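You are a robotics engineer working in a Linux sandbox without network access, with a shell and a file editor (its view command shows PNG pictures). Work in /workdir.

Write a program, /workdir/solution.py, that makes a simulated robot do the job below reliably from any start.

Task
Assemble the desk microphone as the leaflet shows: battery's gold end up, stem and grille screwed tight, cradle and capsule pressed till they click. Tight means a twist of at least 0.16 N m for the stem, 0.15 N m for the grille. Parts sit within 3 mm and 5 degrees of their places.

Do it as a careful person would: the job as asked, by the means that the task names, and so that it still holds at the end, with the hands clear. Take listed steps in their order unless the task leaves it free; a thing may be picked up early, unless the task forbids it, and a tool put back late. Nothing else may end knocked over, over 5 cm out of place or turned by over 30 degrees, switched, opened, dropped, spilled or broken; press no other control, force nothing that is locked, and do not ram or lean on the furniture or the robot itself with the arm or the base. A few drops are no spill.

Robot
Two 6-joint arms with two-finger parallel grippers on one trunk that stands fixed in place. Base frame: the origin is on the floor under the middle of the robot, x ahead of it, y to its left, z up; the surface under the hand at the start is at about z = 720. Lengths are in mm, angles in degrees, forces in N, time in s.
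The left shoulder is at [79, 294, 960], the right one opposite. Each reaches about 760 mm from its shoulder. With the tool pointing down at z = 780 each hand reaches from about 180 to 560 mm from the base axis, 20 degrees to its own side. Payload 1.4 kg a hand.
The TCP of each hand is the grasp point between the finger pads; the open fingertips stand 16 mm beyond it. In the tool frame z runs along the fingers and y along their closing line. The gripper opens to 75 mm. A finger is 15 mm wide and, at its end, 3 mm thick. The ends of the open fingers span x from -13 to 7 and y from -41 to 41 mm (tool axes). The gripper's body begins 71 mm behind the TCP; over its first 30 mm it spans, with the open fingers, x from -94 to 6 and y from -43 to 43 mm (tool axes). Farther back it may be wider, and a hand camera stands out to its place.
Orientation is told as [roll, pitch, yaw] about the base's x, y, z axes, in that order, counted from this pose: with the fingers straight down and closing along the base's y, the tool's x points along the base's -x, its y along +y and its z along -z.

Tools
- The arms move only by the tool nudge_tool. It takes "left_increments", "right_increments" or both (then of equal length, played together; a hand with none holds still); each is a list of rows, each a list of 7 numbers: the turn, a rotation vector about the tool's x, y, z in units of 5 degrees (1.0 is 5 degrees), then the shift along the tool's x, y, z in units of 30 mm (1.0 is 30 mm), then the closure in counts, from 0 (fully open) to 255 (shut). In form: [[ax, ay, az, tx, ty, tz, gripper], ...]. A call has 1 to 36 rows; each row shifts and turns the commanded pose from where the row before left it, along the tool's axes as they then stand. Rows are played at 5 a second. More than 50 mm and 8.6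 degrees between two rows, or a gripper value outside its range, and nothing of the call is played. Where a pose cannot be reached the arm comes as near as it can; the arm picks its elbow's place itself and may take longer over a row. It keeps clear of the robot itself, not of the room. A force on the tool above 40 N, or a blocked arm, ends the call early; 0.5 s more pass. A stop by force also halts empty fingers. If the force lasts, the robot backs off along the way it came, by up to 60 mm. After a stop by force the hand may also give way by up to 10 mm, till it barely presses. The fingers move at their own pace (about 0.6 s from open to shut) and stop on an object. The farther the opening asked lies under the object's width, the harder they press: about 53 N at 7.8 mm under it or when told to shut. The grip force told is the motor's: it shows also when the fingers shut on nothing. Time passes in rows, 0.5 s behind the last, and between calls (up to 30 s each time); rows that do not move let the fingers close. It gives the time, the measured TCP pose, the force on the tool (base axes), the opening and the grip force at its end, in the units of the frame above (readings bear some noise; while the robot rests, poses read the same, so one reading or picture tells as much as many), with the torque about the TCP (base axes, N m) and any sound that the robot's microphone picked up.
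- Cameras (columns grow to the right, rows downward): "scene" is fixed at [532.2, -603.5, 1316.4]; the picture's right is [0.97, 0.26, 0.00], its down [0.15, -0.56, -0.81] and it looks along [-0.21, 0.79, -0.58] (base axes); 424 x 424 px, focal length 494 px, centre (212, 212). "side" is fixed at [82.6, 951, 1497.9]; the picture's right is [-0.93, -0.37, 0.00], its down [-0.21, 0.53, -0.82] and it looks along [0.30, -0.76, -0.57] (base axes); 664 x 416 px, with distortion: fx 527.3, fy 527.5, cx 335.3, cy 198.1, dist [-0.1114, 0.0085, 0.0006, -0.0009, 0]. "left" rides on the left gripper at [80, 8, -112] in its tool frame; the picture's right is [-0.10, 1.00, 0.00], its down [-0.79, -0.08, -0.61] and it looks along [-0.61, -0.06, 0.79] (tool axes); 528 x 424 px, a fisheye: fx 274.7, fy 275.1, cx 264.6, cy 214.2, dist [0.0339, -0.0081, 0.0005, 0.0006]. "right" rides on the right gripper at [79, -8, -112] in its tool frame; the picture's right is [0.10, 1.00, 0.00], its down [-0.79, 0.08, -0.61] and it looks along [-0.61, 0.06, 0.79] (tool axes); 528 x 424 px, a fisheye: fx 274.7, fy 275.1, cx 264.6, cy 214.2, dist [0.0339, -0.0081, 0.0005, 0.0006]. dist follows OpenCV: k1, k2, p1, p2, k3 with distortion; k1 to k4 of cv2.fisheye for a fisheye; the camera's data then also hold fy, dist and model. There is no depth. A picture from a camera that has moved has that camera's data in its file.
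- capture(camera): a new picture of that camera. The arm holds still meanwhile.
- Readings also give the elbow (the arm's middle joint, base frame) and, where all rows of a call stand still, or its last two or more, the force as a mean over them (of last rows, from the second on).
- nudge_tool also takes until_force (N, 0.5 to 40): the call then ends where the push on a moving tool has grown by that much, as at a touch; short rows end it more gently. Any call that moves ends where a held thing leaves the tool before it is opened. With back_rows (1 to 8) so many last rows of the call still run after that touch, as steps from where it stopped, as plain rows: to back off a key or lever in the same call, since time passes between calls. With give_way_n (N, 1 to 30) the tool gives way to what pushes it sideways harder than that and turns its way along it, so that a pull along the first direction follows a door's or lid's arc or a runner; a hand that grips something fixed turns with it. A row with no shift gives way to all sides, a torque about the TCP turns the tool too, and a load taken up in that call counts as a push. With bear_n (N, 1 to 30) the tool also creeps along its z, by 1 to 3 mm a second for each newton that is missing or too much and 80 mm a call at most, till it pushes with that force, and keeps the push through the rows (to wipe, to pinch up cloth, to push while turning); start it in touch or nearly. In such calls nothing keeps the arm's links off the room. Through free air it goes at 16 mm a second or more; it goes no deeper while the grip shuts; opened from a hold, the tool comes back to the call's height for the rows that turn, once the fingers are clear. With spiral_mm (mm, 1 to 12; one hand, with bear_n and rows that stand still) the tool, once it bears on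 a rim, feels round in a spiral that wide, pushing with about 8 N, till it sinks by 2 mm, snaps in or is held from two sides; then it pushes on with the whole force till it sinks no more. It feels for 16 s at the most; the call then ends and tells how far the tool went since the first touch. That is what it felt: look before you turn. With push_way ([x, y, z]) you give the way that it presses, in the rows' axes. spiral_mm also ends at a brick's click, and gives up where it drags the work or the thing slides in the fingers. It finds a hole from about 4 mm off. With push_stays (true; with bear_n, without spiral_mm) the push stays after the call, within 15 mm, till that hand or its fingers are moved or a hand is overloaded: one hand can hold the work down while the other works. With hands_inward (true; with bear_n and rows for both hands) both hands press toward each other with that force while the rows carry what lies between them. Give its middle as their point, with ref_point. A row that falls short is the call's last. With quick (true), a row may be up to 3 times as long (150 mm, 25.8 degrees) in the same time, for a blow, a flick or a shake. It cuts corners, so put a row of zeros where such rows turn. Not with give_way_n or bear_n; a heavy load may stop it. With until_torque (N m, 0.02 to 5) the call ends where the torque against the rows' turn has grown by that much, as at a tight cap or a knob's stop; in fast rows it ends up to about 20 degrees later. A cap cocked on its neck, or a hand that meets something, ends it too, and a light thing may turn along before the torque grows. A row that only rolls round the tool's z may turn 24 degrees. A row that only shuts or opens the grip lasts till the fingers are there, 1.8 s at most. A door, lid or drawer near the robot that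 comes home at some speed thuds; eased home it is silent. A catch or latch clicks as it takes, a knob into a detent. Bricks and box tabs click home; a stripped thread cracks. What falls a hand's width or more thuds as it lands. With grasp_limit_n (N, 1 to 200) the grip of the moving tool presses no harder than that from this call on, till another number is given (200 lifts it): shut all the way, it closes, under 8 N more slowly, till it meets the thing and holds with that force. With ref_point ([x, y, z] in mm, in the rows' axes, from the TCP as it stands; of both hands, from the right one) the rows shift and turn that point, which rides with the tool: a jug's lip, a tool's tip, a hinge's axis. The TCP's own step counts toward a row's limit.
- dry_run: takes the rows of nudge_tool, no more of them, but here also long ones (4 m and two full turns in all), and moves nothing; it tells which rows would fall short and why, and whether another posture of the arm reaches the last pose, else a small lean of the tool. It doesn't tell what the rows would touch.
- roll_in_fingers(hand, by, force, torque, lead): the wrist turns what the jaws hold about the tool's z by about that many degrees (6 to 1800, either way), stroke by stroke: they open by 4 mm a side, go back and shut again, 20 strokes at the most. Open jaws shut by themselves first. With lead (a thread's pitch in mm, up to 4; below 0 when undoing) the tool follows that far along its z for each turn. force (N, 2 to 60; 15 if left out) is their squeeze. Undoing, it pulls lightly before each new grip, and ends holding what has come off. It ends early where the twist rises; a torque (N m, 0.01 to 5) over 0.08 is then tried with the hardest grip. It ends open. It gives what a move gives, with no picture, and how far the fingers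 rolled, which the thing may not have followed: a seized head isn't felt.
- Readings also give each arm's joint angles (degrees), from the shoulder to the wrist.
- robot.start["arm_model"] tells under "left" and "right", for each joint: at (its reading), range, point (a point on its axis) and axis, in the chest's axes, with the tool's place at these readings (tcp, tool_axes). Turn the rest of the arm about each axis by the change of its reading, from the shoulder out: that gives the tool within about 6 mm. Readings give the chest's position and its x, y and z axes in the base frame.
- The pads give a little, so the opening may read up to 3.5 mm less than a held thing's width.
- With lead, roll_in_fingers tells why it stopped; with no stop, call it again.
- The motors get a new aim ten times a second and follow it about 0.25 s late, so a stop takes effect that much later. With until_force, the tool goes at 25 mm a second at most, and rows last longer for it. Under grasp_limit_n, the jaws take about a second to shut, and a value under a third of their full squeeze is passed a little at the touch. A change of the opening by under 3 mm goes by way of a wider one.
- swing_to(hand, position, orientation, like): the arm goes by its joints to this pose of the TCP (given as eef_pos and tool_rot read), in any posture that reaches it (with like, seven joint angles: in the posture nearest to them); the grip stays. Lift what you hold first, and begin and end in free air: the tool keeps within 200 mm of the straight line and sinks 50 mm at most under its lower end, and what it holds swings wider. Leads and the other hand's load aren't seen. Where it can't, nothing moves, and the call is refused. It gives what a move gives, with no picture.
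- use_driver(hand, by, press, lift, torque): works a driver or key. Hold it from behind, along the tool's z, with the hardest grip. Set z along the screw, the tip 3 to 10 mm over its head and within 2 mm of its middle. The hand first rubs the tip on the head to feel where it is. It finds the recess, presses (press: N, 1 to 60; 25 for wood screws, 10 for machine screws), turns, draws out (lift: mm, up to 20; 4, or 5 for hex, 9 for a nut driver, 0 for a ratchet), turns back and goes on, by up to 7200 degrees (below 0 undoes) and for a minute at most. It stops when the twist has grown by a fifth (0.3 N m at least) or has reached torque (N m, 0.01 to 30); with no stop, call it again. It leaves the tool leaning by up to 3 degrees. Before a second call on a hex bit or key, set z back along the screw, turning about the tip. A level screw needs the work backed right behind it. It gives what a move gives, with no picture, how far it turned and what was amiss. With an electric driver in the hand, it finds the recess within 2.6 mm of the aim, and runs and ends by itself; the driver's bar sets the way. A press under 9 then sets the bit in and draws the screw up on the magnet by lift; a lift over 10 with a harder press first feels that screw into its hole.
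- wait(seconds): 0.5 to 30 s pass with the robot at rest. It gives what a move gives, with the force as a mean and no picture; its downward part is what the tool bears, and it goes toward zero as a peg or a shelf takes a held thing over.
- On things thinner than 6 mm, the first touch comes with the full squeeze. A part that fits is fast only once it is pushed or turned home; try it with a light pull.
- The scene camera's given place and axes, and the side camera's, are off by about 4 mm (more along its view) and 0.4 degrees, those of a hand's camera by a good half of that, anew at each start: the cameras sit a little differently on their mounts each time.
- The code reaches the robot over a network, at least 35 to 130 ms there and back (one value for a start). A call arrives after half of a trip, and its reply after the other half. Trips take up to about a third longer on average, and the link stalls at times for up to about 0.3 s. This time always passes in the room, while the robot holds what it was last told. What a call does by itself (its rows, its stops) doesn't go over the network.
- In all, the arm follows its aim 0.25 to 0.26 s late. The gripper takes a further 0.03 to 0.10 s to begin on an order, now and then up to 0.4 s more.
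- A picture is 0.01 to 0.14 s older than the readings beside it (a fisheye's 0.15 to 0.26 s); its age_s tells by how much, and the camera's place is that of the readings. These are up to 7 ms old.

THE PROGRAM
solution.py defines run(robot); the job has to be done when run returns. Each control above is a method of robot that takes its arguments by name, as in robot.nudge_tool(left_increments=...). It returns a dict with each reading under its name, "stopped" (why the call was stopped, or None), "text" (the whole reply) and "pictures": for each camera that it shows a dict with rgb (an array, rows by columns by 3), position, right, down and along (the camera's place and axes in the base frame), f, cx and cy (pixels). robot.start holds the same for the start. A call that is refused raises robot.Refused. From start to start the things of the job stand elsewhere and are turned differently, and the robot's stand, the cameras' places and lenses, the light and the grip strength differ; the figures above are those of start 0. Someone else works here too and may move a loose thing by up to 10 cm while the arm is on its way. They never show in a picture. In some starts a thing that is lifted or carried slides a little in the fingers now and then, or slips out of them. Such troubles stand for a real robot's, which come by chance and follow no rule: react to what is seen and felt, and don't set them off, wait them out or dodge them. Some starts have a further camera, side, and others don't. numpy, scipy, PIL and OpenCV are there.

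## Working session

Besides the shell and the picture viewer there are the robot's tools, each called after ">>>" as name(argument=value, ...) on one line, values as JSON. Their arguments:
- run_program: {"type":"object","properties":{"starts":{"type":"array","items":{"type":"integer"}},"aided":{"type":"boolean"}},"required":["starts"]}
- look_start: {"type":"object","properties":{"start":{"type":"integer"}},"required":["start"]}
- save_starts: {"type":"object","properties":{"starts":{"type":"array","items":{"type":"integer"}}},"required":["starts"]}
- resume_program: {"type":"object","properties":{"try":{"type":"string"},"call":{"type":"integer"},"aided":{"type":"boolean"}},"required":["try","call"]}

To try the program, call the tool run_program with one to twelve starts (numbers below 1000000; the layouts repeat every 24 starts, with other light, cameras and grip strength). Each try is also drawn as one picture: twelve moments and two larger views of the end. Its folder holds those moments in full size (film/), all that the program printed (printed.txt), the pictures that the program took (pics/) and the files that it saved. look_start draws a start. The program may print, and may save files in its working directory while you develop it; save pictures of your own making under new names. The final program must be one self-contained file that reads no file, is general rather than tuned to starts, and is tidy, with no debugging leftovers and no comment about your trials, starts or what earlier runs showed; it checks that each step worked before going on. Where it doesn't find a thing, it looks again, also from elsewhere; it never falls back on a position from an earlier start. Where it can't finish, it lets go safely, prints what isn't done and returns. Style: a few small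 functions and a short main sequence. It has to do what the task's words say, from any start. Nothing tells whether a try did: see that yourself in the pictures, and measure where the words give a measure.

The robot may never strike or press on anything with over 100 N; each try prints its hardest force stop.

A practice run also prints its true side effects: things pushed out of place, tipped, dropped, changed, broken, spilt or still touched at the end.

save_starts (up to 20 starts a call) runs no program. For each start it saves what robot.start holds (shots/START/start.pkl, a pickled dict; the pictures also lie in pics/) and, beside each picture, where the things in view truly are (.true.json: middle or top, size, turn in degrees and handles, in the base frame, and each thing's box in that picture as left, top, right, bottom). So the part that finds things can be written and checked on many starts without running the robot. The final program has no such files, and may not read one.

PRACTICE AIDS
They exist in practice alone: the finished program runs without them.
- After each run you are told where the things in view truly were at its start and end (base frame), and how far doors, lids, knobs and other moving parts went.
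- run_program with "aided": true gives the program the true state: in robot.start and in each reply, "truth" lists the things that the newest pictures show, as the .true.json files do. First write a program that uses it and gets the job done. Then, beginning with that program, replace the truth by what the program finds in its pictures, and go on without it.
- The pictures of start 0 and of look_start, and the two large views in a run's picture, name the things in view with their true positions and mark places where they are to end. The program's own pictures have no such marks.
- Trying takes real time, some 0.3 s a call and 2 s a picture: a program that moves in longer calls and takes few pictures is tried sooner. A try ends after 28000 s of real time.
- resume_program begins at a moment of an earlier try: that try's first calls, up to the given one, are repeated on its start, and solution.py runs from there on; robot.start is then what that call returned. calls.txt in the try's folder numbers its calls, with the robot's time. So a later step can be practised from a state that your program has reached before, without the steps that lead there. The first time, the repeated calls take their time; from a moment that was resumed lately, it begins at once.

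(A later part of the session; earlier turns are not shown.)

View /workdir/view/a.png

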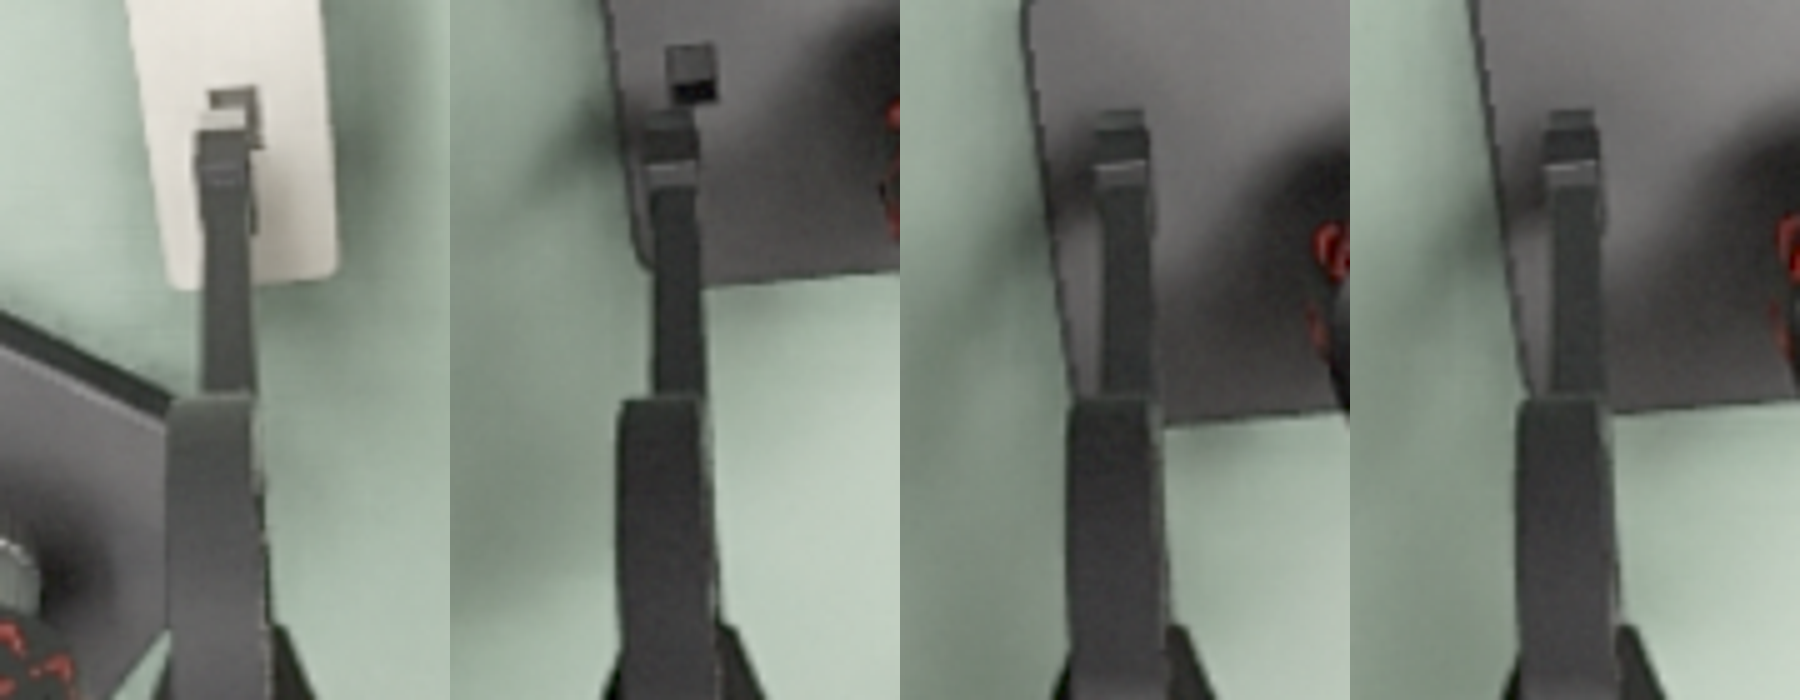

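```bash
cd /workdir; wc -l src/*.py; cat src/a_geom.py src/b_vision.py
```

```text
  201 src/a_geom.py
  244 src/b_vision.py
  108 src/c_arm.py
  190 src/d_move.py
  111 src/e_find.py
  125 src/f_world.py
  115 src/g_plan.py
  310 src/h_job.py
 1404 total
"""Assembles the desk microphone with two light arms and their hand cameras.

Lengths are in mm, angles in degrees, poses are 4x4 matrices in the base frame.
The arms' readings are some degrees off, so every picture is matched against edge models of the
parts, and a Kalman filter estimates the parts' poses and each arm's errors together.
"""
import functools
import itertools
from collections import namedtuple

import cv2
import numpy as np
from scipy.ndimage import distance_transform_edt
from scipy.spatial import ConvexHull
from scipy.spatial.distance import cdist
from scipy.spatial.transform import Rotation

TABLE_Z = 720.0
X, Y, Z = np.eye(3)
RANDOM = np.random.default_rng(0)


class Trouble(Exception):
    """A step did not work."""


# ---------------------------------------------------------------------------------- poses

def frame(shift=(0, 0, 0), turn=(0, 0, 0)):
    """Pose(s) from shift(s) and rotation vector(s)."""
    shift, turn = np.broadcast_arrays(np.asarray(shift, float), np.asarray(turn, float))
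    pose = np.zeros(shift.shape[:-1] + (4, 4))
    rotation = Rotation.from_rotvec(np.radians(turn).reshape(-1, 3))
    pose[..., :3, :3] = rotation.as_matrix().reshape(shift.shape + (3,))
    pose[..., :3, 3], pose[..., 3, 3] = shift, 1
    return pose


def spin(axis, angle):
    return frame(turn=np.multiply.outer(angle, axis))


def turn_of(pose):
    return Rotation.from_matrix(pose[..., :3, :3]).as_rotvec(degrees=True)


def carry(pose, points):
    """Points (n, 3) given in the frame of pose(s), in the frame that those are given in."""
    return points @ np.swapaxes(pose[..., :3, :3], -1, -2) + pose[..., None, :3, 3]


def inv(pose):
    return np.linalg.inv(pose)


def norm(vectors):
    return np.linalg.norm(vectors, axis=-1)


def adjoint(pose):
    """Maps a small shift and turn along a pose's own axes to the same about the base's origin."""
    axes = pose[:3, :3]
    lever = np.radians(np.cross(pose[:3, 3], axes.T).T)
    return np.block([[axes, lever], [np.zeros((3, 3)), axes]])


def between(start, end, shares):
    """Poses on the straight way from start to end."""
    shares = np.asarray(shares, float)[:, None]
    poses = start @ frame(turn=shares * turn_of(inv(start) @ end))
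    poses[:, :3, 3] += shares * (end[:3, 3] - start[:3, 3])
    return poses


def raised(pose, height):
    return frame(np.multiply.outer(height, Z)) @ pose


# --------------------------------------------------------------------------------- shapes

def ring(radius, z, centre=(0, 0), count=32):
    angles = np.linspace(0, 2 * np.pi, count, endpoint=False)
    return np.c_[radius * np.cos(angles) + centre[0], radius * np.sin(angles) + centre[1],
                 np.full(count, z)]


def lathe(*profile, centre=(0, 0)):
    return np.vstack([ring(radius, z, centre) for radius, z in profile])


def oblong(x0, x1, y0, y1, z, corner=0.0):
    """A level rectangle with rounded corners."""
    arc = ring(corner, z, count=16) if corner else np.tile([0.0, 0, z], (16, 1))
    centres = [(x1 - corner, y1 - corner), (x0 + corner, y1 - corner),
               (x0 + corner, y0 + corner), (x1 - corner, y0 + corner)]
    return np.array([arc[(4 * k + j) % 16] + [*centres[k], 0] for k in range(4) for j in range(5)])


def box(x0, x1, y0, y1, z0, z1):
    return np.array(list(itertools.product((x0, x1), (y0, y1), (z0, z1))), float)


def along(start, end, spacing):
    """Rows of (point, direction) along a line."""
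    length = norm(end - start)
    count = max(1, round(length / spacing))
    return [[*(start + (end - start) * (k + 0.5) / count), *((end - start) / length)]
            for k in range(count) if length > 0.1]


class Shape:
    """Convex solids, and closed lines on them that show as edges."""

    def __init__(self, solids, lines=(), sunk=(), spacing=3.0, outlined=True):
        self.solids = [np.array(solid, float) for solid in solids]
        self.planes, edges = [], []
        for solid in self.solids:
            hull = ConvexHull(solid)
            self.planes.append(np.unique(hull.equations.round(3), axis=0))
            for face, k in itertools.product(range(len(hull.simplices) * outlined), range(3)):
                other = hull.neighbors[face, k]
                sides = hull.equations[[face, other], :3]
                if other > face and sides[0] @ sides[1] < 0.9999:
                    ends = solid[np.delete(hull.simplices[face], k)]
                    edges += [[*row, *sides.ravel(), 1.5] for row in along(*ends, spacing)]
        for depth, group in ((1.5, lines), (10, sunk)):
            for line in map(np.array, group):
                for ends in zip(line, np.roll(line, -1, axis=0)[:len(line) - (len(line) == 2)]):
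                    edges += [[*row, *Z, *-Z, depth] for row in along(*ends, spacing)]
        self.edges = np.array(edges).reshape(-1, 13)
        self.height = max(solid[:, 2].max() for solid in self.solids)

    def edges_from(self, eye):
        """Points, directions and depths below the surface of the lines and the outline."""
        view = eye - self.edges[:, :3]
        one, other = ((view * self.edges[:, k:k + 3]).sum(1) for k in (6, 9))
        edges = self.edges[one * other < 0]
        return edges[:, :3], edges[:, 3:6], edges[:, 12]

    def hides(self, points, eye, depths, grown):
        """Whether the solids, grown by so much, stand between the eye and the points."""
        view = eye - points
        starts = points + view * (depths / norm(view))[:, None]
        hidden = np.zeros(len(points), bool)
        for planes in self.planes:
            rate = view @ planes[:, :3].T + 1e-9
            crossing = (grown - planes[:, 3] - starts @ planes[:, :3].T) / rate
            enter = np.where(rate < 0, crossing, 0).max(1).clip(0)
            hidden |= enter < np.where(rate > 0, crossing, 1).min(1).clip(None, 1)
        return hidden

    def distance(self, points):
        """A lower bound on the points' distance from the solids."""
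        result = np.full(points.shape[:-1], np.inf)
        for solid, planes in zip(self.solids, self.planes):
            gap = norm(np.maximum(0, np.maximum(solid.min(0) - points, points - solid.max(0))))
            near = gap < 75
            faces = (points[near] @ planes[:, :3].T + planes[:, 3]).max(-1)
            gap[near] = np.where(faces > 0, np.maximum(faces, gap[near]), faces)
            result = np.minimum(result, gap)
        return result


def finger(side):
    """A finger in the tool's frame, with its pad in the plane y = 0."""
    tip = [(-8, 0, 15.4), (5.3, 0, 15.4), (5.4, 2.1, 15.4), (-8, 2.1, 15.4)]
    waist = [(-29, 0, -16.7), (7.6, 0, -16.7), (7.6, 6.1, -16.7), (-29, 6.1, -16.7)]
    root = [(-52, 0, -50), (7.9, 0, -50), (7.9, 19.8, -50), (-52, 19.8, -50)]
    lines = [[(-7.7, 0, 13.9), (-39.4, 0, -32)], [(5.44, 2.2, 14.24), (7.61, 6.12, -16.7)],
             [(7.61, 6.12, -16.7), (7.88, 19.79, -49.9)], [(-5.9, 0.23, 15), (-0.9, 0.35, 15.36)]]
    solids = [tip + waist, waist + root, box(-94, 11, 0, 23, -72, -50)]
    return Shape([np.array(solid) * (1, side, 1) for solid in solids],
                 [np.array(line) * (1, side, 1) for line in lines], outlined=False)


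STUD, SOCKET, PLATE = 11.5, -46.5, 17.5       # on the foot: two places along its y, and its top
SHEET = np.array([(-210.4, -60.3, 4.7), (210.4, -60.3, 4.7), (210.4, 17.2, 295), (-210.4, 17.2, 295)])
DISC = [carry(frame((0, 0, 146), (90, 0, 0)), ring(30, z)) for z in (-3.8, 3.8)]
SHAPES = {
    "foot": Shape([np.vstack([oblong(-w, w, -w - 11.6, w + 11.6, z, 12)
                              for w, z in ((51, 0), (52, 1.5), (52, 15.8), (50.5, PLATE))]),
                   lathe((4.8, PLATE), (4.8, 29), (4, 30), centre=(0, STUD))],
                  [oblong(-6.6, 6.6, SOCKET - 4.6, SOCKET + 4.6, PLATE)], spacing=5),
    "stem": Shape([lathe((13, 0), (13, 35.3), (12.4, 36)), lathe((5.9, 36), (5.9, 46.8), (4.8, 48))],
                  [ring(12.5, 36), ring(4.8, 48, count=12)]),
    "cradle": Shape([lathe((12, 0), (12, 12)), lathe((26.7, 12), (26.7, 40.7))], [ring(22.1, 41), ring(26.7, 40.7)]),
    "body": Shape([lathe((20, 0), (20.9, 1.3), (20.9, 59), (19.5, 61)), lathe((18.5, 61), (18.5, 70.9))],
                  [ring(13.65, 70.8), ring(18.4, 70.9)], sunk=[ring(7.5, 64, count=16)]),
    "battery": Shape([lathe((6.9, 0.4), (6.9, 48.7))], [ring(6.75, 48.7, count=16), ring(6.95, 33.6, count=16)]),
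    "capsule": Shape([lathe((12.9, 0), (12.9, 30), (11, 32))], [ring(10.5, 32.1)]),
    "sleeve": Shape([lathe((17.4, 0), (17.4, 29.2), (15, 32))], [ring(17.4, 29.2)]),
    "grille": Shape([lathe((22, 0), (22, 43.4), (19, 47))], [ring(19, 47), ring(21.9, 43.4)]),
    "shield": Shape([box(-6, 6, -4, 4, 0, 24), box(-3.3, 3.3, -3.3, 3.3, 24, 117), np.vstack(DISC)],
                    spacing=4),
    "holder": Shape([np.vstack([oblong(-86, 38, -18, 18, z, 4) for z in (0, 16.2)])],
                    [oblong(-86, 38, -18, 18, 16.2, 4), ring(7.5, 16.2, (-66, 0), 16)], spacing=6),
    "leaflet": Shape([np.vstack([SHEET, oblong(-210, 210, -60, 60, 0)])], [SHEET], spacing=12,
                     outlined=False),
}
FINGERS = {side: finger(side) for side in (-1, 1)}
PALM = Shape([box(-94, 8, -45, 45, -101, -58)], outlined=False)


# ------------------------------------------------------------------------------- pictures

MATERIALS = {                                 # logs of brightness, redness and blueness; their spreads
    "table": (-0.15, -0.01, 0, 0.5, 0.035, 0.03), "mirror": (-0.5, -0.02, 0, 0.35, 0.04, 0.03),
    "steel": (-0.1, 0.13, 0.075, 0.45, 0.03, 0.035), "white": (0.25, 0.13, 0.06, 0.25, 0.04, 0.04),
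    "dark": (-1.3, 0.14, 0.11, 0.7, 0.04, 0.04), "black": (-2.3, 0.13, 0.1, 0.4, 0.1, 0.07),
    "cord": (-1.7, 0.4, 0.02, 0.4, 0.2, 0.05), "blue": (-1.4, -0.27, 0.62, 0.45, 0.14, 0.2),
    "green": (-0.9, -0.45, -0.38, 0.4, 0.18, 0.15), "gold": (-0.5, 0.22, -0.62, 0.5, 0.08, 0.22),
    "orange": (-0.6, 0.72, -0.72, 0.7, 0.17, 0.22),
}


class Picture:
    """A hand camera's fisheye picture, prepared for finding edges."""

    def __init__(self, data):
        self.data = data
        self.rgb = cv2.GaussianBlur(data["rgb"].astype(np.float32) / 255, (0, 0), 0.6)
        self.size = np.array(self.rgb.shape[1::-1])
        self.slopes = [cv2.Sobel(self.rgb, cv2.CV_32F, *order, ksize=1) / 2 for order in ((1, 0), (0, 1))]
        gain = 1 / (0.25 + cv2.blur(self.rgb.max(2), (9, 9)))
        across = [norm(self.slopes[0] * np.float32(np.cos(a)) + self.slopes[1] * np.float32(np.sin(a))) * gain
                  for a in np.arange(8) * np.pi / 8]
        clear = [np.maximum(across[k] - across[k - 4], 0) for k in range(8)]
        self.edginess = np.array([cv2.GaussianBlur(c / (c + 0.03), (0, 0), 0.7) for c in clear])

    def materials(self):
        """How well each pixel's colour, beside the green table's, fits each material (0 to 1)."""
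        red, green, blue = np.moveaxis(np.log(self.rgb + 0.04), -1, 0)
        colours = np.dstack([green, red - green, blue - green])
        plain = colours[(green > -1.7) & (abs(colours[..., 1:]) < 0.35).all(-1)]
        greenness = -plain[:, 1:].mean(1)
        colours -= np.median(plain[greenness > np.percentile(greenness, 95) - 0.04], axis=0)
        return {name: 1 / (1 + (norm((colours - row[:3]) / row[3:]) / 2.5) ** 4) for name, row in MATERIALS.items()}

    def project(self, points):
        """Pixels of points in the camera's frame."""
        data = self.data
        radius = norm(points[..., :2]) + 1e-9
        angle = np.arctan2(radius, points[..., 2])
        scale = angle * np.polyval([*data["dist"][::-1], 1], np.minimum(angle, 1.4) ** 2) / radius
        return points[..., :2] * scale[..., None] * (data["f"], data["fy"]) + (data["cx"] - 0.5, data["cy"] - 0.5)

    def shows(self, pixels):
        offset = np.abs(pixels - self.size / 2)
        return (offset < self.size / 2 - 4).all(-1) & (norm(offset) < 0.55 * self.size[0])

    def index(self, pixels):
        return tuple(np.moveaxis(np.rint(pixels).clip(0, self.size - 1).astype(int), -1, 0)[::-1])

    def edge_score(self, pixels, normals):
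        """How clearly the picture has an edge across each normal (0 to 1)."""
        bins = np.rint(np.arctan2(normals[..., 1], normals[..., 0]) * 8 / np.pi).astype(int) % 8
        return self.edginess[(bins, *self.index(pixels))]

    def nearest_edges(self, pixels, normals, reach):
        """How far along each normal the best edge lies, and how much to trust it."""
        steps = np.arange(-reach - 1, reach + 1.1, 0.5)
        probes = (pixels[:, None] + steps[:, None] * normals[:, None]).astype(np.float32)
        dx, dy = (cv2.remap(slope, probes, None, cv2.INTER_LINEAR) for slope in self.slopes)
        nx, ny = normals.T[..., None, None]
        across, lengthwise = norm(dx * nx + dy * ny), norm(dy * nx - dx * ny)
        mid = across[:, 2:-2]
        peak = (mid >= across[:, 1:-3]) & (mid > across[:, 3:-1]) & (mid > 1.5 * lengthwise[:, 2:-2])
        best = (peak * np.sqrt(mid) * np.exp(-0.5 * (steps[2:-2] / reach) ** 2)).argmax(1) + 2
        before, top, after = (across[np.arange(len(best)), best + k] for k in (-2, 0, 2))
        offsets = steps[best] + (0.5 * (before - after) / (before - 2 * top + after - 1e-9)).clip(-0.5, 0.5)
        return offsets, peak.any(1) * ((top - 0.008) / 0.04).clip(0, 1)


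# --------------------------------------------------------------------------------- filter

class Filter:
    """The joint covariance of all that is estimated."""

    def __init__(self):
        self.covariance, self.members = np.zeros((0, 0)), []

    def add(self, member, spread):
        count = len(self.covariance)
        self.covariance = np.pad(self.covariance, (0, len(spread)))
        self.members.append(member)
        index = np.arange(count, count + len(spread))
        self.loosen(index, spread)
        return index

    def loosen(self, index, spread, kept=0.0):
        """Keeps a share of these values' errors, and adds new ones."""
        self.covariance[:, index] *= kept
        self.covariance.T[:, index] *= kept
        self.covariance[index, index] += np.square(spread)

    def nudge(self, step):
        for member in self.members:
            member.nudge(step[member.index])

    def gain(self, rows):
        spread = self.covariance @ rows.T
        return np.linalg.solve(rows @ spread + np.eye(len(rows)), spread.T).T


class Body:
    """Something rigid whose pose is estimated, on its parent (None: the room)."""

    def __init__(self, name, shape, estimate):
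        self.name, self.shape, self.estimate = name, shape, estimate
        self.parent, self.local, self.known, self.rated, self.tries = None, np.eye(4), False, 0, 0
        self.index = estimate.add(self, np.zeros(6))
        self.freedom = np.array([1, 1, 0, 0, 0, name in ("foot", "holder", "leaflet")])

    @property
    def pose(self):
        return self.parent.pose @ self.local if self.parent else self.local

    @property
    def root(self):
        """The body that it rides on in the end, or itself."""
        return self.parent.root if isinstance(self.parent, Body) else self

    def put(self, parent, local, spread):
        self.parent, self.local, self.known = parent, local, True
        self.estimate.loosen(self.index, spread)

    def slacken(self, spread):
        """Lets the body have shifted and turned by so much in its parent's frame."""
        root = adjoint(inv(self.local)) * spread
        self.estimate.covariance[np.ix_(self.index, self.index)] += root @ root.T

    def slacken_own(self, spread):
        """Lets the body have shifted and turned by so much along its own axes."""
        self.estimate.loosen(self.index, spread, 1)

    def nudge(self, step):
        self.local = self.local @ frame(step[:3], step[3:])

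    def motion(self):
        """How the body moves with each estimated value."""
        motion = self.parent.motion() if self.parent else np.zeros((6, len(self.estimate.covariance)))
        motion[:, self.index] += adjoint(self.pose)
        return motion


def hidden(points, camera, bodies, depths=1.5):
    """Which points, each allowed to lie so deep under a surface, these bodies hide from the camera."""
    result, depths = np.zeros(len(points), bool), np.broadcast_to(depths, len(points))
    for body in bodies:
        there, left = inv(body.pose), ~result
        result[left] = body.shape.hides(carry(there, points[left]), (there @ camera.pose)[:3, 3], depths[left],
                                        2.0 if body.name == "hand" else -0.6)
    return result


class Sighting:
    """A body's visible edges in one picture."""

    def __init__(self, body, camera, picture, others):
        self.body, self.camera, self.picture = body, camera, picture
        view = inv(camera.pose) @ body.pose
        points, directions, depths = body.shape.edges_from(inv(view)[:3, 3])
        keep = picture.shows(picture.project(carry(view, points)))
        keep[keep] = ~hidden(carry(body.pose, points[keep]), camera, others, depths[keep])
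        self.points, self.directions = points[keep], directions[keep]
        self.share, self.score, self.seen = keep.sum() / max(len(keep), 1), 0.0, False

    def linearise(self):
        """Pixels, edge normals, the pixels' change with the body's pose, and that pose's change
        with each estimated value."""
        view, project = inv(self.camera.pose) @ self.body.pose, self.picture.project
        pixels = project(carry(view, self.points))
        ahead = project(carry(view, self.points + 0.1 * self.directions)) - pixels
        normals = ahead[:, ::-1] * (1, -1) / (norm(ahead)[:, None] + 1e-12)
        steps = 0.01 * np.eye(6)
        change = (project(carry(view @ frame(steps[:, :3], steps[:, 3:]), self.points)) - pixels) / 0.01
        motion = adjoint(inv(self.body.pose)) @ (self.body.motion() - self.camera.motion())
        return pixels, normals, change, motion

    def search(self, spread=None):
        """Finds the step to the best fitting pose, within a spread or what the estimate allows."""
        pixels, normals, change, motion = self.linearise()
        values, vectors = np.linalg.eigh(motion @ self.body.estimate.covariance @ motion.T)
        root = vectors * np.sqrt(values.clip(0)) if spread is None else np.diag(spread)
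        change = np.tensordot(root.T, change, 1)
        blur = np.sqrt((change ** 2).sum((0, 2)).mean())
        best = np.zeros(6)
        for width, count in ((1.6, int(np.clip(40 * blur ** 2, 100, 5000))), (3 / max(blur, 3), 300), (1 / max(blur, 2), 200)):
            tries = best + np.vstack([np.zeros(6), RANDOM.normal(0, width, (count, 6))])
            scores = self.picture.edge_score(pixels + np.tensordot(tries, change, 1), normals).mean(1)
            winner = np.argmax(scores - 0.003 * (tries ** 2).sum(1))
            best = tries[winner]
        self.step, self.score, self.blur = root @ best, scores[winner], blur

    def equations(self, reach, step=np.zeros(6)):
        """Six weighted equations on the estimated values, from the edges near the body's."""
        pixels, normals, change, motion = self.linearise()
        slopes = (change * normals).sum(-1).T
        offsets, trust = self.picture.nearest_edges(pixels + np.tensordot(step, change, 1), normals, reach)
        self.quality = np.mean(trust.clip(0, 0.3) / 0.3 * (abs(offsets) < 0.8))
        weights = trust / (1 + (3 * offsets / reach) ** 2) ** 2
        weights = np.sqrt(weights / (1 + weights.sum() / 30)) / 0.35
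        basis, triangle = np.linalg.qr(slopes * weights[:, None])
        return triangle @ motion, basis.T @ (weights * (offsets + slopes @ step))

    def match(self, spread):
        """Searches for the body; the wider the search, the better it has to fit."""
        self.search(spread)
        rows, misses = self.equations(2, self.step)
        self.seen = self.score > np.interp(self.blur, (2, 8), (0.2, 0.45)) and self.quality > 0.3
        if self.seen and self.blur > 5 and self.body.name in PATCHES and self.body.parent is None:
            fit = self.body.pose @ frame(*np.split(self.step, 2))
            self.seen = likeness(PATCHES[self.body.name], fit, self.camera, self.picture) > 0.55
        return rows, misses


def absorb(estimate, camera, picture, bodies, others, spread=None):
    """Corrects the estimate by these bodies in a picture. Returns the sightings of those in view."""
    prior, moved, sightings = estimate.covariance.copy(), 0, {}
    for body in bodies * 2:
        if body in sightings and (sightings[body].seen or sightings[body].blur < 3):
            continue
        sighting = Sighting(body, camera, picture, [other for other in others if not other.name == body.name == "hand"])
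        if len(sighting.points) < 14:
            continue
        sightings[body] = sighting
        rows, misses = sighting.match(spread)
        if sighting.seen:
            gain = estimate.gain(rows)
            estimate.nudge(gain @ misses)
            estimate.covariance -= gain @ rows @ estimate.covariance
            moved = moved + gain @ misses
    seen = [sighting for sighting in sightings.values() if sighting.seen]
    if seen:
        estimate.covariance = prior
        for reach in (2.5, 2, 1.5, 1.5):
            rows, misses = map(np.concatenate, zip(*(sighting.equations(reach) for sighting in seen)))
            gain = estimate.gain(rows)
            step = gain @ (misses + rows @ moved) - moved
            estimate.nudge(step)
            moved = moved + step
        posterior = prior - gain @ rows @ prior
        estimate.covariance = (posterior + posterior.T) / 2
    return sightings
```

```bash
cd /workdir; cat src/c_arm.py src/d_move.py
```

```text
# ----------------------------------------------------------------------------------- arms

DOWN = spin(Y, 180)                           # the tool pointing down, closing along y
AXES = np.array([Z, Y, Y, Y, X, Z])
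LINKS = np.array([(0, 0, 0), (20, 0, 0), (0, 0, 264), (245, 0, 60), (0, 0, -74), (0, 0, 0)], float)
FLANGE = frame((-44, 0, -166.3)) @ DOWN
LIMITS = np.array([(-140, 140), (-88, 118), (-76, 85), (-178, -2), (-88, 88), (-118, 118)], float)


def joint_frames(joints):
    """The frames of the six joints and the tool, from the arm's mount."""
    frames, pose = [], np.eye(4)
    for link, axis, angle in zip(LINKS, AXES, np.moveaxis(joints, -1, 0)):
        pose = pose @ frame(link, np.multiply.outer(angle, axis))
        frames.append(pose)
    return np.stack(frames + [pose @ FLANGE], axis=-3)


def joints_for(tool):
    """Joint angles for tool pose(s) given from the arm's mount; out of reach, the elbow's is -90."""
    wrist = tool @ inv(FLANGE)
    x, y, z = np.moveaxis(wrist[..., :3, 3], -1, 0)
    swivel = np.degrees(np.arctan2(y, x))
    m = spin(Z, -swivel) @ wrist
    pitch = np.arctan2(m[..., 0, 2], m[..., 2, 2])
    out = np.hypot(x, y) - LINKS[1, 0] - LINKS[4, 2] * np.sin(pitch)
    up = z - LINKS[4, 2] * np.cos(pitch)
    upper, fore = norm(LINKS[2:4])
    cosine = (out ** 2 + up ** 2 - upper ** 2 - fore ** 2) / (2 * upper * fore)
    bend = np.arccos(cosine.clip(-1, 1))
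    shoulder = np.arctan2(out, up) - np.arctan2(fore * np.sin(bend), upper + fore * np.cos(bend))
    elbow = np.where(cosine < 1, bend - np.arctan2(LINKS[3, 0], LINKS[3, 2]), -np.pi / 2)
    angles = [shoulder, elbow, pitch - shoulder - elbow, np.arcsin(-m[..., 1, 2].clip(-1, 1)),
              np.arctan2(m[..., 1, 0], m[..., 1, 1])]
    return np.stack([swivel, *map(np.degrees, angles)], axis=-1)


def sag_levers(joints):
    """The lever (m) of the hand's weight about each joint."""
    frames = joint_frames(joints)
    hand = carry(frames[..., 6, :, :], np.array([(-44.0, 0, -125)]))
    axes = (frames[..., :6, :3, :3] @ AXES[..., None])[..., 0]
    return (np.cross(hand - frames[..., :6, :3, 3], -Z) * axes).sum(-1) / 1000


class Kinematics:
    """An arm's estimated errors: joint offsets, sag, play and the shift of its mount."""

    OFFSETS, SAG, PLAY, SHIFT = slice(0, 6), slice(6, 12), slice(12, 18), slice(18, 21)
    PLAY_SPREAD = np.array([0.25, 0.12, 0.18, 0.3, 0.3, 0.3])

    def __init__(self, side, estimate, start):
        self.side, self.estimate = side, estimate
        swivel, shoulder = np.array(start["arm_model"][side]["point"][:2]) + start["chest position"]
        self.mount = np.array([*swivel[:2], shoulder[2]])
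        self.errors = np.zeros(21)
        self.errors[self.SAG], self.joints = (0, 1, 2, 8, 8, 0), np.zeros(6)
        self.index = estimate.add(self, np.r_[1, 1, 1, 3, 2, 2.5, 0, 1, 2, 6, 6, 0, self.PLAY_SPREAD, 3, 3, 6])
        self.take(start)

    def take(self, reading):
        axes = Rotation.from_euler("xyz", reading[f"{self.side}_tool_rot"], degrees=True)
        self.read = frame(reading[f"{self.side}_eef_pos"], axes.as_rotvec(degrees=True)) @ DOWN
        joints = joints_for(frame(-self.mount) @ self.read)
        kept = 1 / (1 + abs(joints - self.joints) / 4)
        self.joints, self.levers = joints, sag_levers(joints)
        self.errors[self.PLAY] *= kept
        self.estimate.loosen(self.index[self.PLAY], self.PLAY_SPREAD * np.sqrt(1 - kept ** 2), kept)
        self.nudge(0)

    def bends(self, levers):
        return self.errors[self.OFFSETS] + self.errors[self.SAG] * levers + self.errors[self.PLAY]

    def nudge(self, step):
        self.errors += step
        self.base = frame(self.mount + self.errors[self.SHIFT])
        self.frames = self.base @ joint_frames(self.joints + self.bends(self.levers))
        self.pose = self.frames[6]

    def motion(self):
        turns = np.array([adjoint(pose)[:, 3:] @ axis for pose, axis in zip(self.frames, AXES)]).T
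        motion = np.zeros((6, len(self.estimate.covariance)))
        motion[:, self.index] = np.hstack([turns, turns * self.levers, turns, np.eye(6, 3)])
        return motion

    def solve(self, poses):
        """The true joint angles that put the tool at these poses."""
        return joints_for(inv(self.base) @ poses)

    def joints_read(self, poses):
        joints = self.solve(poses)
        return joints - self.bends(sag_levers(joints))

    def readings_at(self, poses):
        """What the tool's pose reads at these true poses."""
        return frame(self.mount) @ joint_frames(self.joints_read(poses))[..., 6, :, :]

    def slack(self, poses):
        """How far the joints are from their limits at these poses."""
        joints = self.joints_read(poses)
        return np.minimum(joints - LIMITS[:, 0], LIMITS[:, 1] - joints).min(-1)


def camera_pose(data):
    axes = Rotation.from_matrix(np.array([data["right"], data["down"], data["along"]]).T)
    return frame(data["position"], axes.as_rotvec(degrees=True))


def beads(start, end, radius):
    """Balls (x, y, z, radius) that cover a rod."""
    count = int(norm(np.subtract(end, start)) / (1.2 * radius)) + 2
    return [[*point, radius] for point in np.linspace(start, end, count)]


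def hand_balls(width):
    """Balls that cover the gripper and its camera, in the tool's frame."""
    balls = beads((-44, 0, -100), (-44, 0, -170), 33) + beads((0, 0, -122), (70, 0, -122), 10)
    for y in (-27, 0, 27):
        balls += beads((-77, y, -85), (-11, y, -85), 20)
    for z, front, back, radius in ((13, -6, 3, 2.5), (8, -9, 3, 3), (2, -13, 3, 3.5), (-6, -18, 3, 4),
                                   (-15, -24, 3, 5), (-27, -30, 1, 7), (-41, -38, -1, 10), (-58, -82, -2, 13)):
        for y in np.array((-1, 1)) * (width / 2 + 0.7 * radius):
            balls += beads((front, y, z), (back, y, z), radius)
    return np.array(balls + [[88, y, -122, 17] for y in (-9, 9)])


LINK_BALLS = {2: np.array(beads((0, 0, 30), (245, 0, 60), 34)),
              4: np.array([(64, 0, 0, 40), (35, 0, 0, 36), (-10, 0, 0, 36), (0, 0, 74, 42)], float)}
PLATFORM = Shape([box(-100, 160, -450, 450, 780, 858)]
                 + [lathe((75, 858), (75, 1000), centre=(60, y)) for y in (-300, 300)], outlined=False)


def stance(point, heading, pitch=0):
    """The tool's pose at a point, with its fingers swung from straight down toward the heading."""
    return frame(point, np.multiply.outer(heading, Z)) @ spin(Y, -np.asarray(pitch)) @ DOWN


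class Arm:
    """Moves one arm to true poses, clear of what is known."""

    def __init__(self, side, world):
        self.side, self.world, start = side, world, world.robot.start
        self.kin = Kinematics(side, world.estimate, start)
        self.camera = Body("camera", None, world.estimate)
        self.camera.put(self.kin, inv(self.kin.read) @ camera_pose(start["pictures"][side]), [2.3] * 3 + [0.25] * 3)
        self.hand = [Body("hand", shape, world.estimate) for shape in (FINGERS[-1], FINGERS[1], PALM)]
        self.rest = stance((230, 1.35 * self.kin.mount[1], 985), 0)
        self.closure, self.held, self.grip, self.retreat = 0, None, None, None

    @property
    def pose(self):
        return self.kin.pose

    @property
    def other(self):
        return next(arm for arm in self.world.arms if arm is not self)

    @property
    def gripping(self):
        return -5 < self.width - self.grip.width < 2.5

    def take(self, reading):
        self.kin.take(reading)
        self.width, self.push = reading[f"{self.side}_width"], reading[f"{self.side}_force"][2]
        for body, side in zip(self.hand, (-1, 1, 0)):
            body.put(self.kin, frame(side * self.width / 2 * Y), [0, 0.3 * abs(side), 0, 0, 0, 0])

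    def balls(self, poses, width, load=None):
        """Centres and radii of balls that cover the arm and its load at these poses."""
        frames = self.kin.base @ joint_frames(self.kin.solve(poses))
        groups = [(6, hand_balls(width)), *LINK_BALLS.items()]
        if load:
            groups.append((6, np.pad(carry(load.local, load.shape.edges[::9, :3]), ((0, 0), (0, 1)))))
        centres = [carry(frames[..., link, :, :], balls[:, :3]) for link, balls in groups]
        return np.concatenate(centres, -2), np.concatenate([balls[:, 3] for _, balls in groups])

    def gaps(self, poses, width, ignored=(), beside=None):
        """Each ball's distance from the nearest obstacle; the other arm may be imagined elsewhere."""
        centres, radii = self.balls(poses, width, None if self.held in ignored else self.held)
        gaps = self.world.clearance(centres, [self.held, *ignored])
        theirs, sizes = self.other.balls(*beside or (self.other.pose, self.other.width))
        near = ((centres > theirs.min(0) - 110) & (centres < theirs.max(0) + 110)).all(-1)
        gaps[near] = np.minimum(gaps[near], (cdist(centres[near], theirs) - sizes).min(1))
        return gaps - radii

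    def room(self, poses, width, ignored=(), beside=None):
        """How well the arm fits at these poses: 0 is touching or out of reach, 1 is ample."""
        room = (self.kin.slack(poses) / 16).clip(0, 1)
        reached = room > 0
        if reached.any():
            gaps = self.gaps(poses[reached], width, ignored, beside)
            ample, hand = np.full(gaps.shape[-1], 30.0), hand_balls(width)
            ample[:len(hand)] = np.interp(-hand[:, 2], (-13, 60, 120), (6, 20, 30))
            centres, radii = self.balls(poses[reached], width)
            tidy = np.interp((self.world.clutter_gaps(centres) - radii).min(-1), (0, 12), (0.5, 1))
            room[reached] = np.minimum(room[reached], (gaps / ample).min(-1)) * tidy
        return room

    def play(self, steps, **options):
        """Plays steps, each a pose in the frame of the one before. Returns why it stopped, if so."""
        rows = [[*turn_of(step) / 5, *step[:3, 3] / 30, self.closure] for step in steps]
        reply = self.world.robot.nudge_tool(**{f"{self.side}_increments": np.array(rows).tolist()}, **options)
        self.world.take(reply)
        return reply["stopped"]

    def follow(self, poses, **options):
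        """Goes through true poses, a row for each. Returns whether a stop on torque ended that."""
        if self.kin.slack(poses).min() < -2:
            raise Trouble(f"the {self.side} arm can't reach that far")
        readings = np.array([self.kin.read, *self.kin.readings_at(poses)])
        steps = inv(readings[:-1]) @ readings[1:]
        for first in range(0, len(steps), 36):
            stopped = self.play(steps[first:first + 36], **options)
            if stopped and "torque grew" not in stopped:
                raise Trouble(stopped)
            if stopped:
                return True
        return False

    def line(self, goal):
        way = inv(self.pose) @ goal
        count = int(max(norm(way[:3, 3]) / 12, norm(turn_of(way)) / 5)) + 1
        self.follow(between(self.pose, goal, np.arange(1, count + 1) / count))

    def creep(self, goal, way, pace=12, push=6, near=0.8):
        """Nears the goal along a way, mending its course step by step, till it is there or is
        pushed up with so many newtons."""
        pushes = [self.push]
        for _ in range(40):
            left = (goal - self.pose)[:3, 3] @ way
            if left < near or self.push - np.percentile(pushes, 30).clip(-4, 2) > push:
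                break
            self.line(frame(min(np.clip(0.45 * left, 3, pace) - left, 0) * way) @ goal)
            pushes.append(self.push)

    def press(self, goal, push, done=lambda: False):
        """Goes down over a goal in short steps, till it is past it or is pushed up with so many newtons."""
        for _ in range(40):
            left = self.pose[2, 3] - goal[2, 3]
            if left < 0 or self.push > push or done():
                break
            self.line(raised(goal, left - 4 - np.clip(0.4 * self.push, 0, 4)))

    def ease(self):
        """Lifts the hand till it no longer pushes."""
        for _ in range(4):
            if self.push > 3:
                self.line(raised(self.pose, 1.3 * min(self.push, 16)))

    def leg(self, start, end, pace):
        """Poses on the joints' straight way from start to end, setting off and arriving gently."""
        start, end = self.kin.solve(start), self.kin.solve(end)
        poses = joint_frames(np.linspace(start, end, 6))[:, 6]
        steps = inv(poses[:-1]) @ poses[1:]
        count = int(7.9 * max(norm(steps[:, :3, 3]).max(), 6 * norm(turn_of(steps)).max()) / pace) + 2
        shares = np.sin(np.arange(1, count + 1) * np.pi / 2 / count) ** 2
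        return self.kin.base @ joint_frames(start + np.outer(shares, end - start))[:, 6]

    def way_to(self, goal, margin, detours):
        """The corners of a short way to the goal that keeps a margin from everything, or None."""
        ends = np.array([self.pose, goal])
        places, leasts = self.balls(ends, self.width, self.held)[0], self.gaps(ends, self.width)

        def clear(start, end):
            poses = self.leg(start, end, 22)
            gone = norm(self.balls(poses, self.width, self.held)[0][:, None] - places)
            needed = np.minimum(leasts.min(1)[:, None] - 2 + 0.01 * margin * gone, margin).min(1)
            return (self.gaps(poses, self.width) > needed).all()

        def near(end):
            inward = (self.kin.mount - end[:3, 3]) * (1, 1, 0)
            shifts = RANDOM.uniform((-0.05, 0), (0.4, 260), (detours, 2)) @ np.array([inward, Z])
            shifts += RANDOM.normal(0, 0.15, (detours, 3)) * norm(shifts)[:, None]
            poses = frame(shifts) @ end @ frame(np.outer(RANDOM.uniform(-40, 0, detours), Z))
            poses = poses @ spin(Y, RANDOM.normal(0, 0.08, detours) * norm(shifts))
            return [end] + [via for via in poses[self.kin.slack(poses) > 4] if clear(end, via)]

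        ways = np.array([(ends[0], *vias, goal) for vias in itertools.product(near(ends[0]), near(goal))])
        lengths = norm(np.diff(self.kin.solve(ways), axis=1) * (4, 4, 3, 2, 2, 1)).sum(1)
        ways = list(ways[lengths.argsort()])
        return next((way for way in ways[:40] + ways[40::len(ways) // 150 + 1] if clear(*way[1:3])), None)

    def travel(self, goal):
        """Goes to a pose by a way that keeps clear of everything."""
        if abs(goal - self.pose)[:3, 3].max() < 10 and norm(turn_of(inv(goal) @ self.pose)) < 4:
            return
        for margin, detours in ((25, 1), (25, 25), (18, 60), (8, 120)):
            way = self.way_to(goal, margin, detours)
            if way is not None:
                self.follow(np.vstack([self.leg(a, b, 36) for a, b in zip(way, way[1:]) if (a != b).any()]))
                return
        raise Trouble(f"the {self.side} arm has no clear way")

    def set_grip(self, width, **options):
        self.closure = float(np.clip(255 * (1 - width / 75), 0, 255))
        self.play([np.eye(4)], **options)
```

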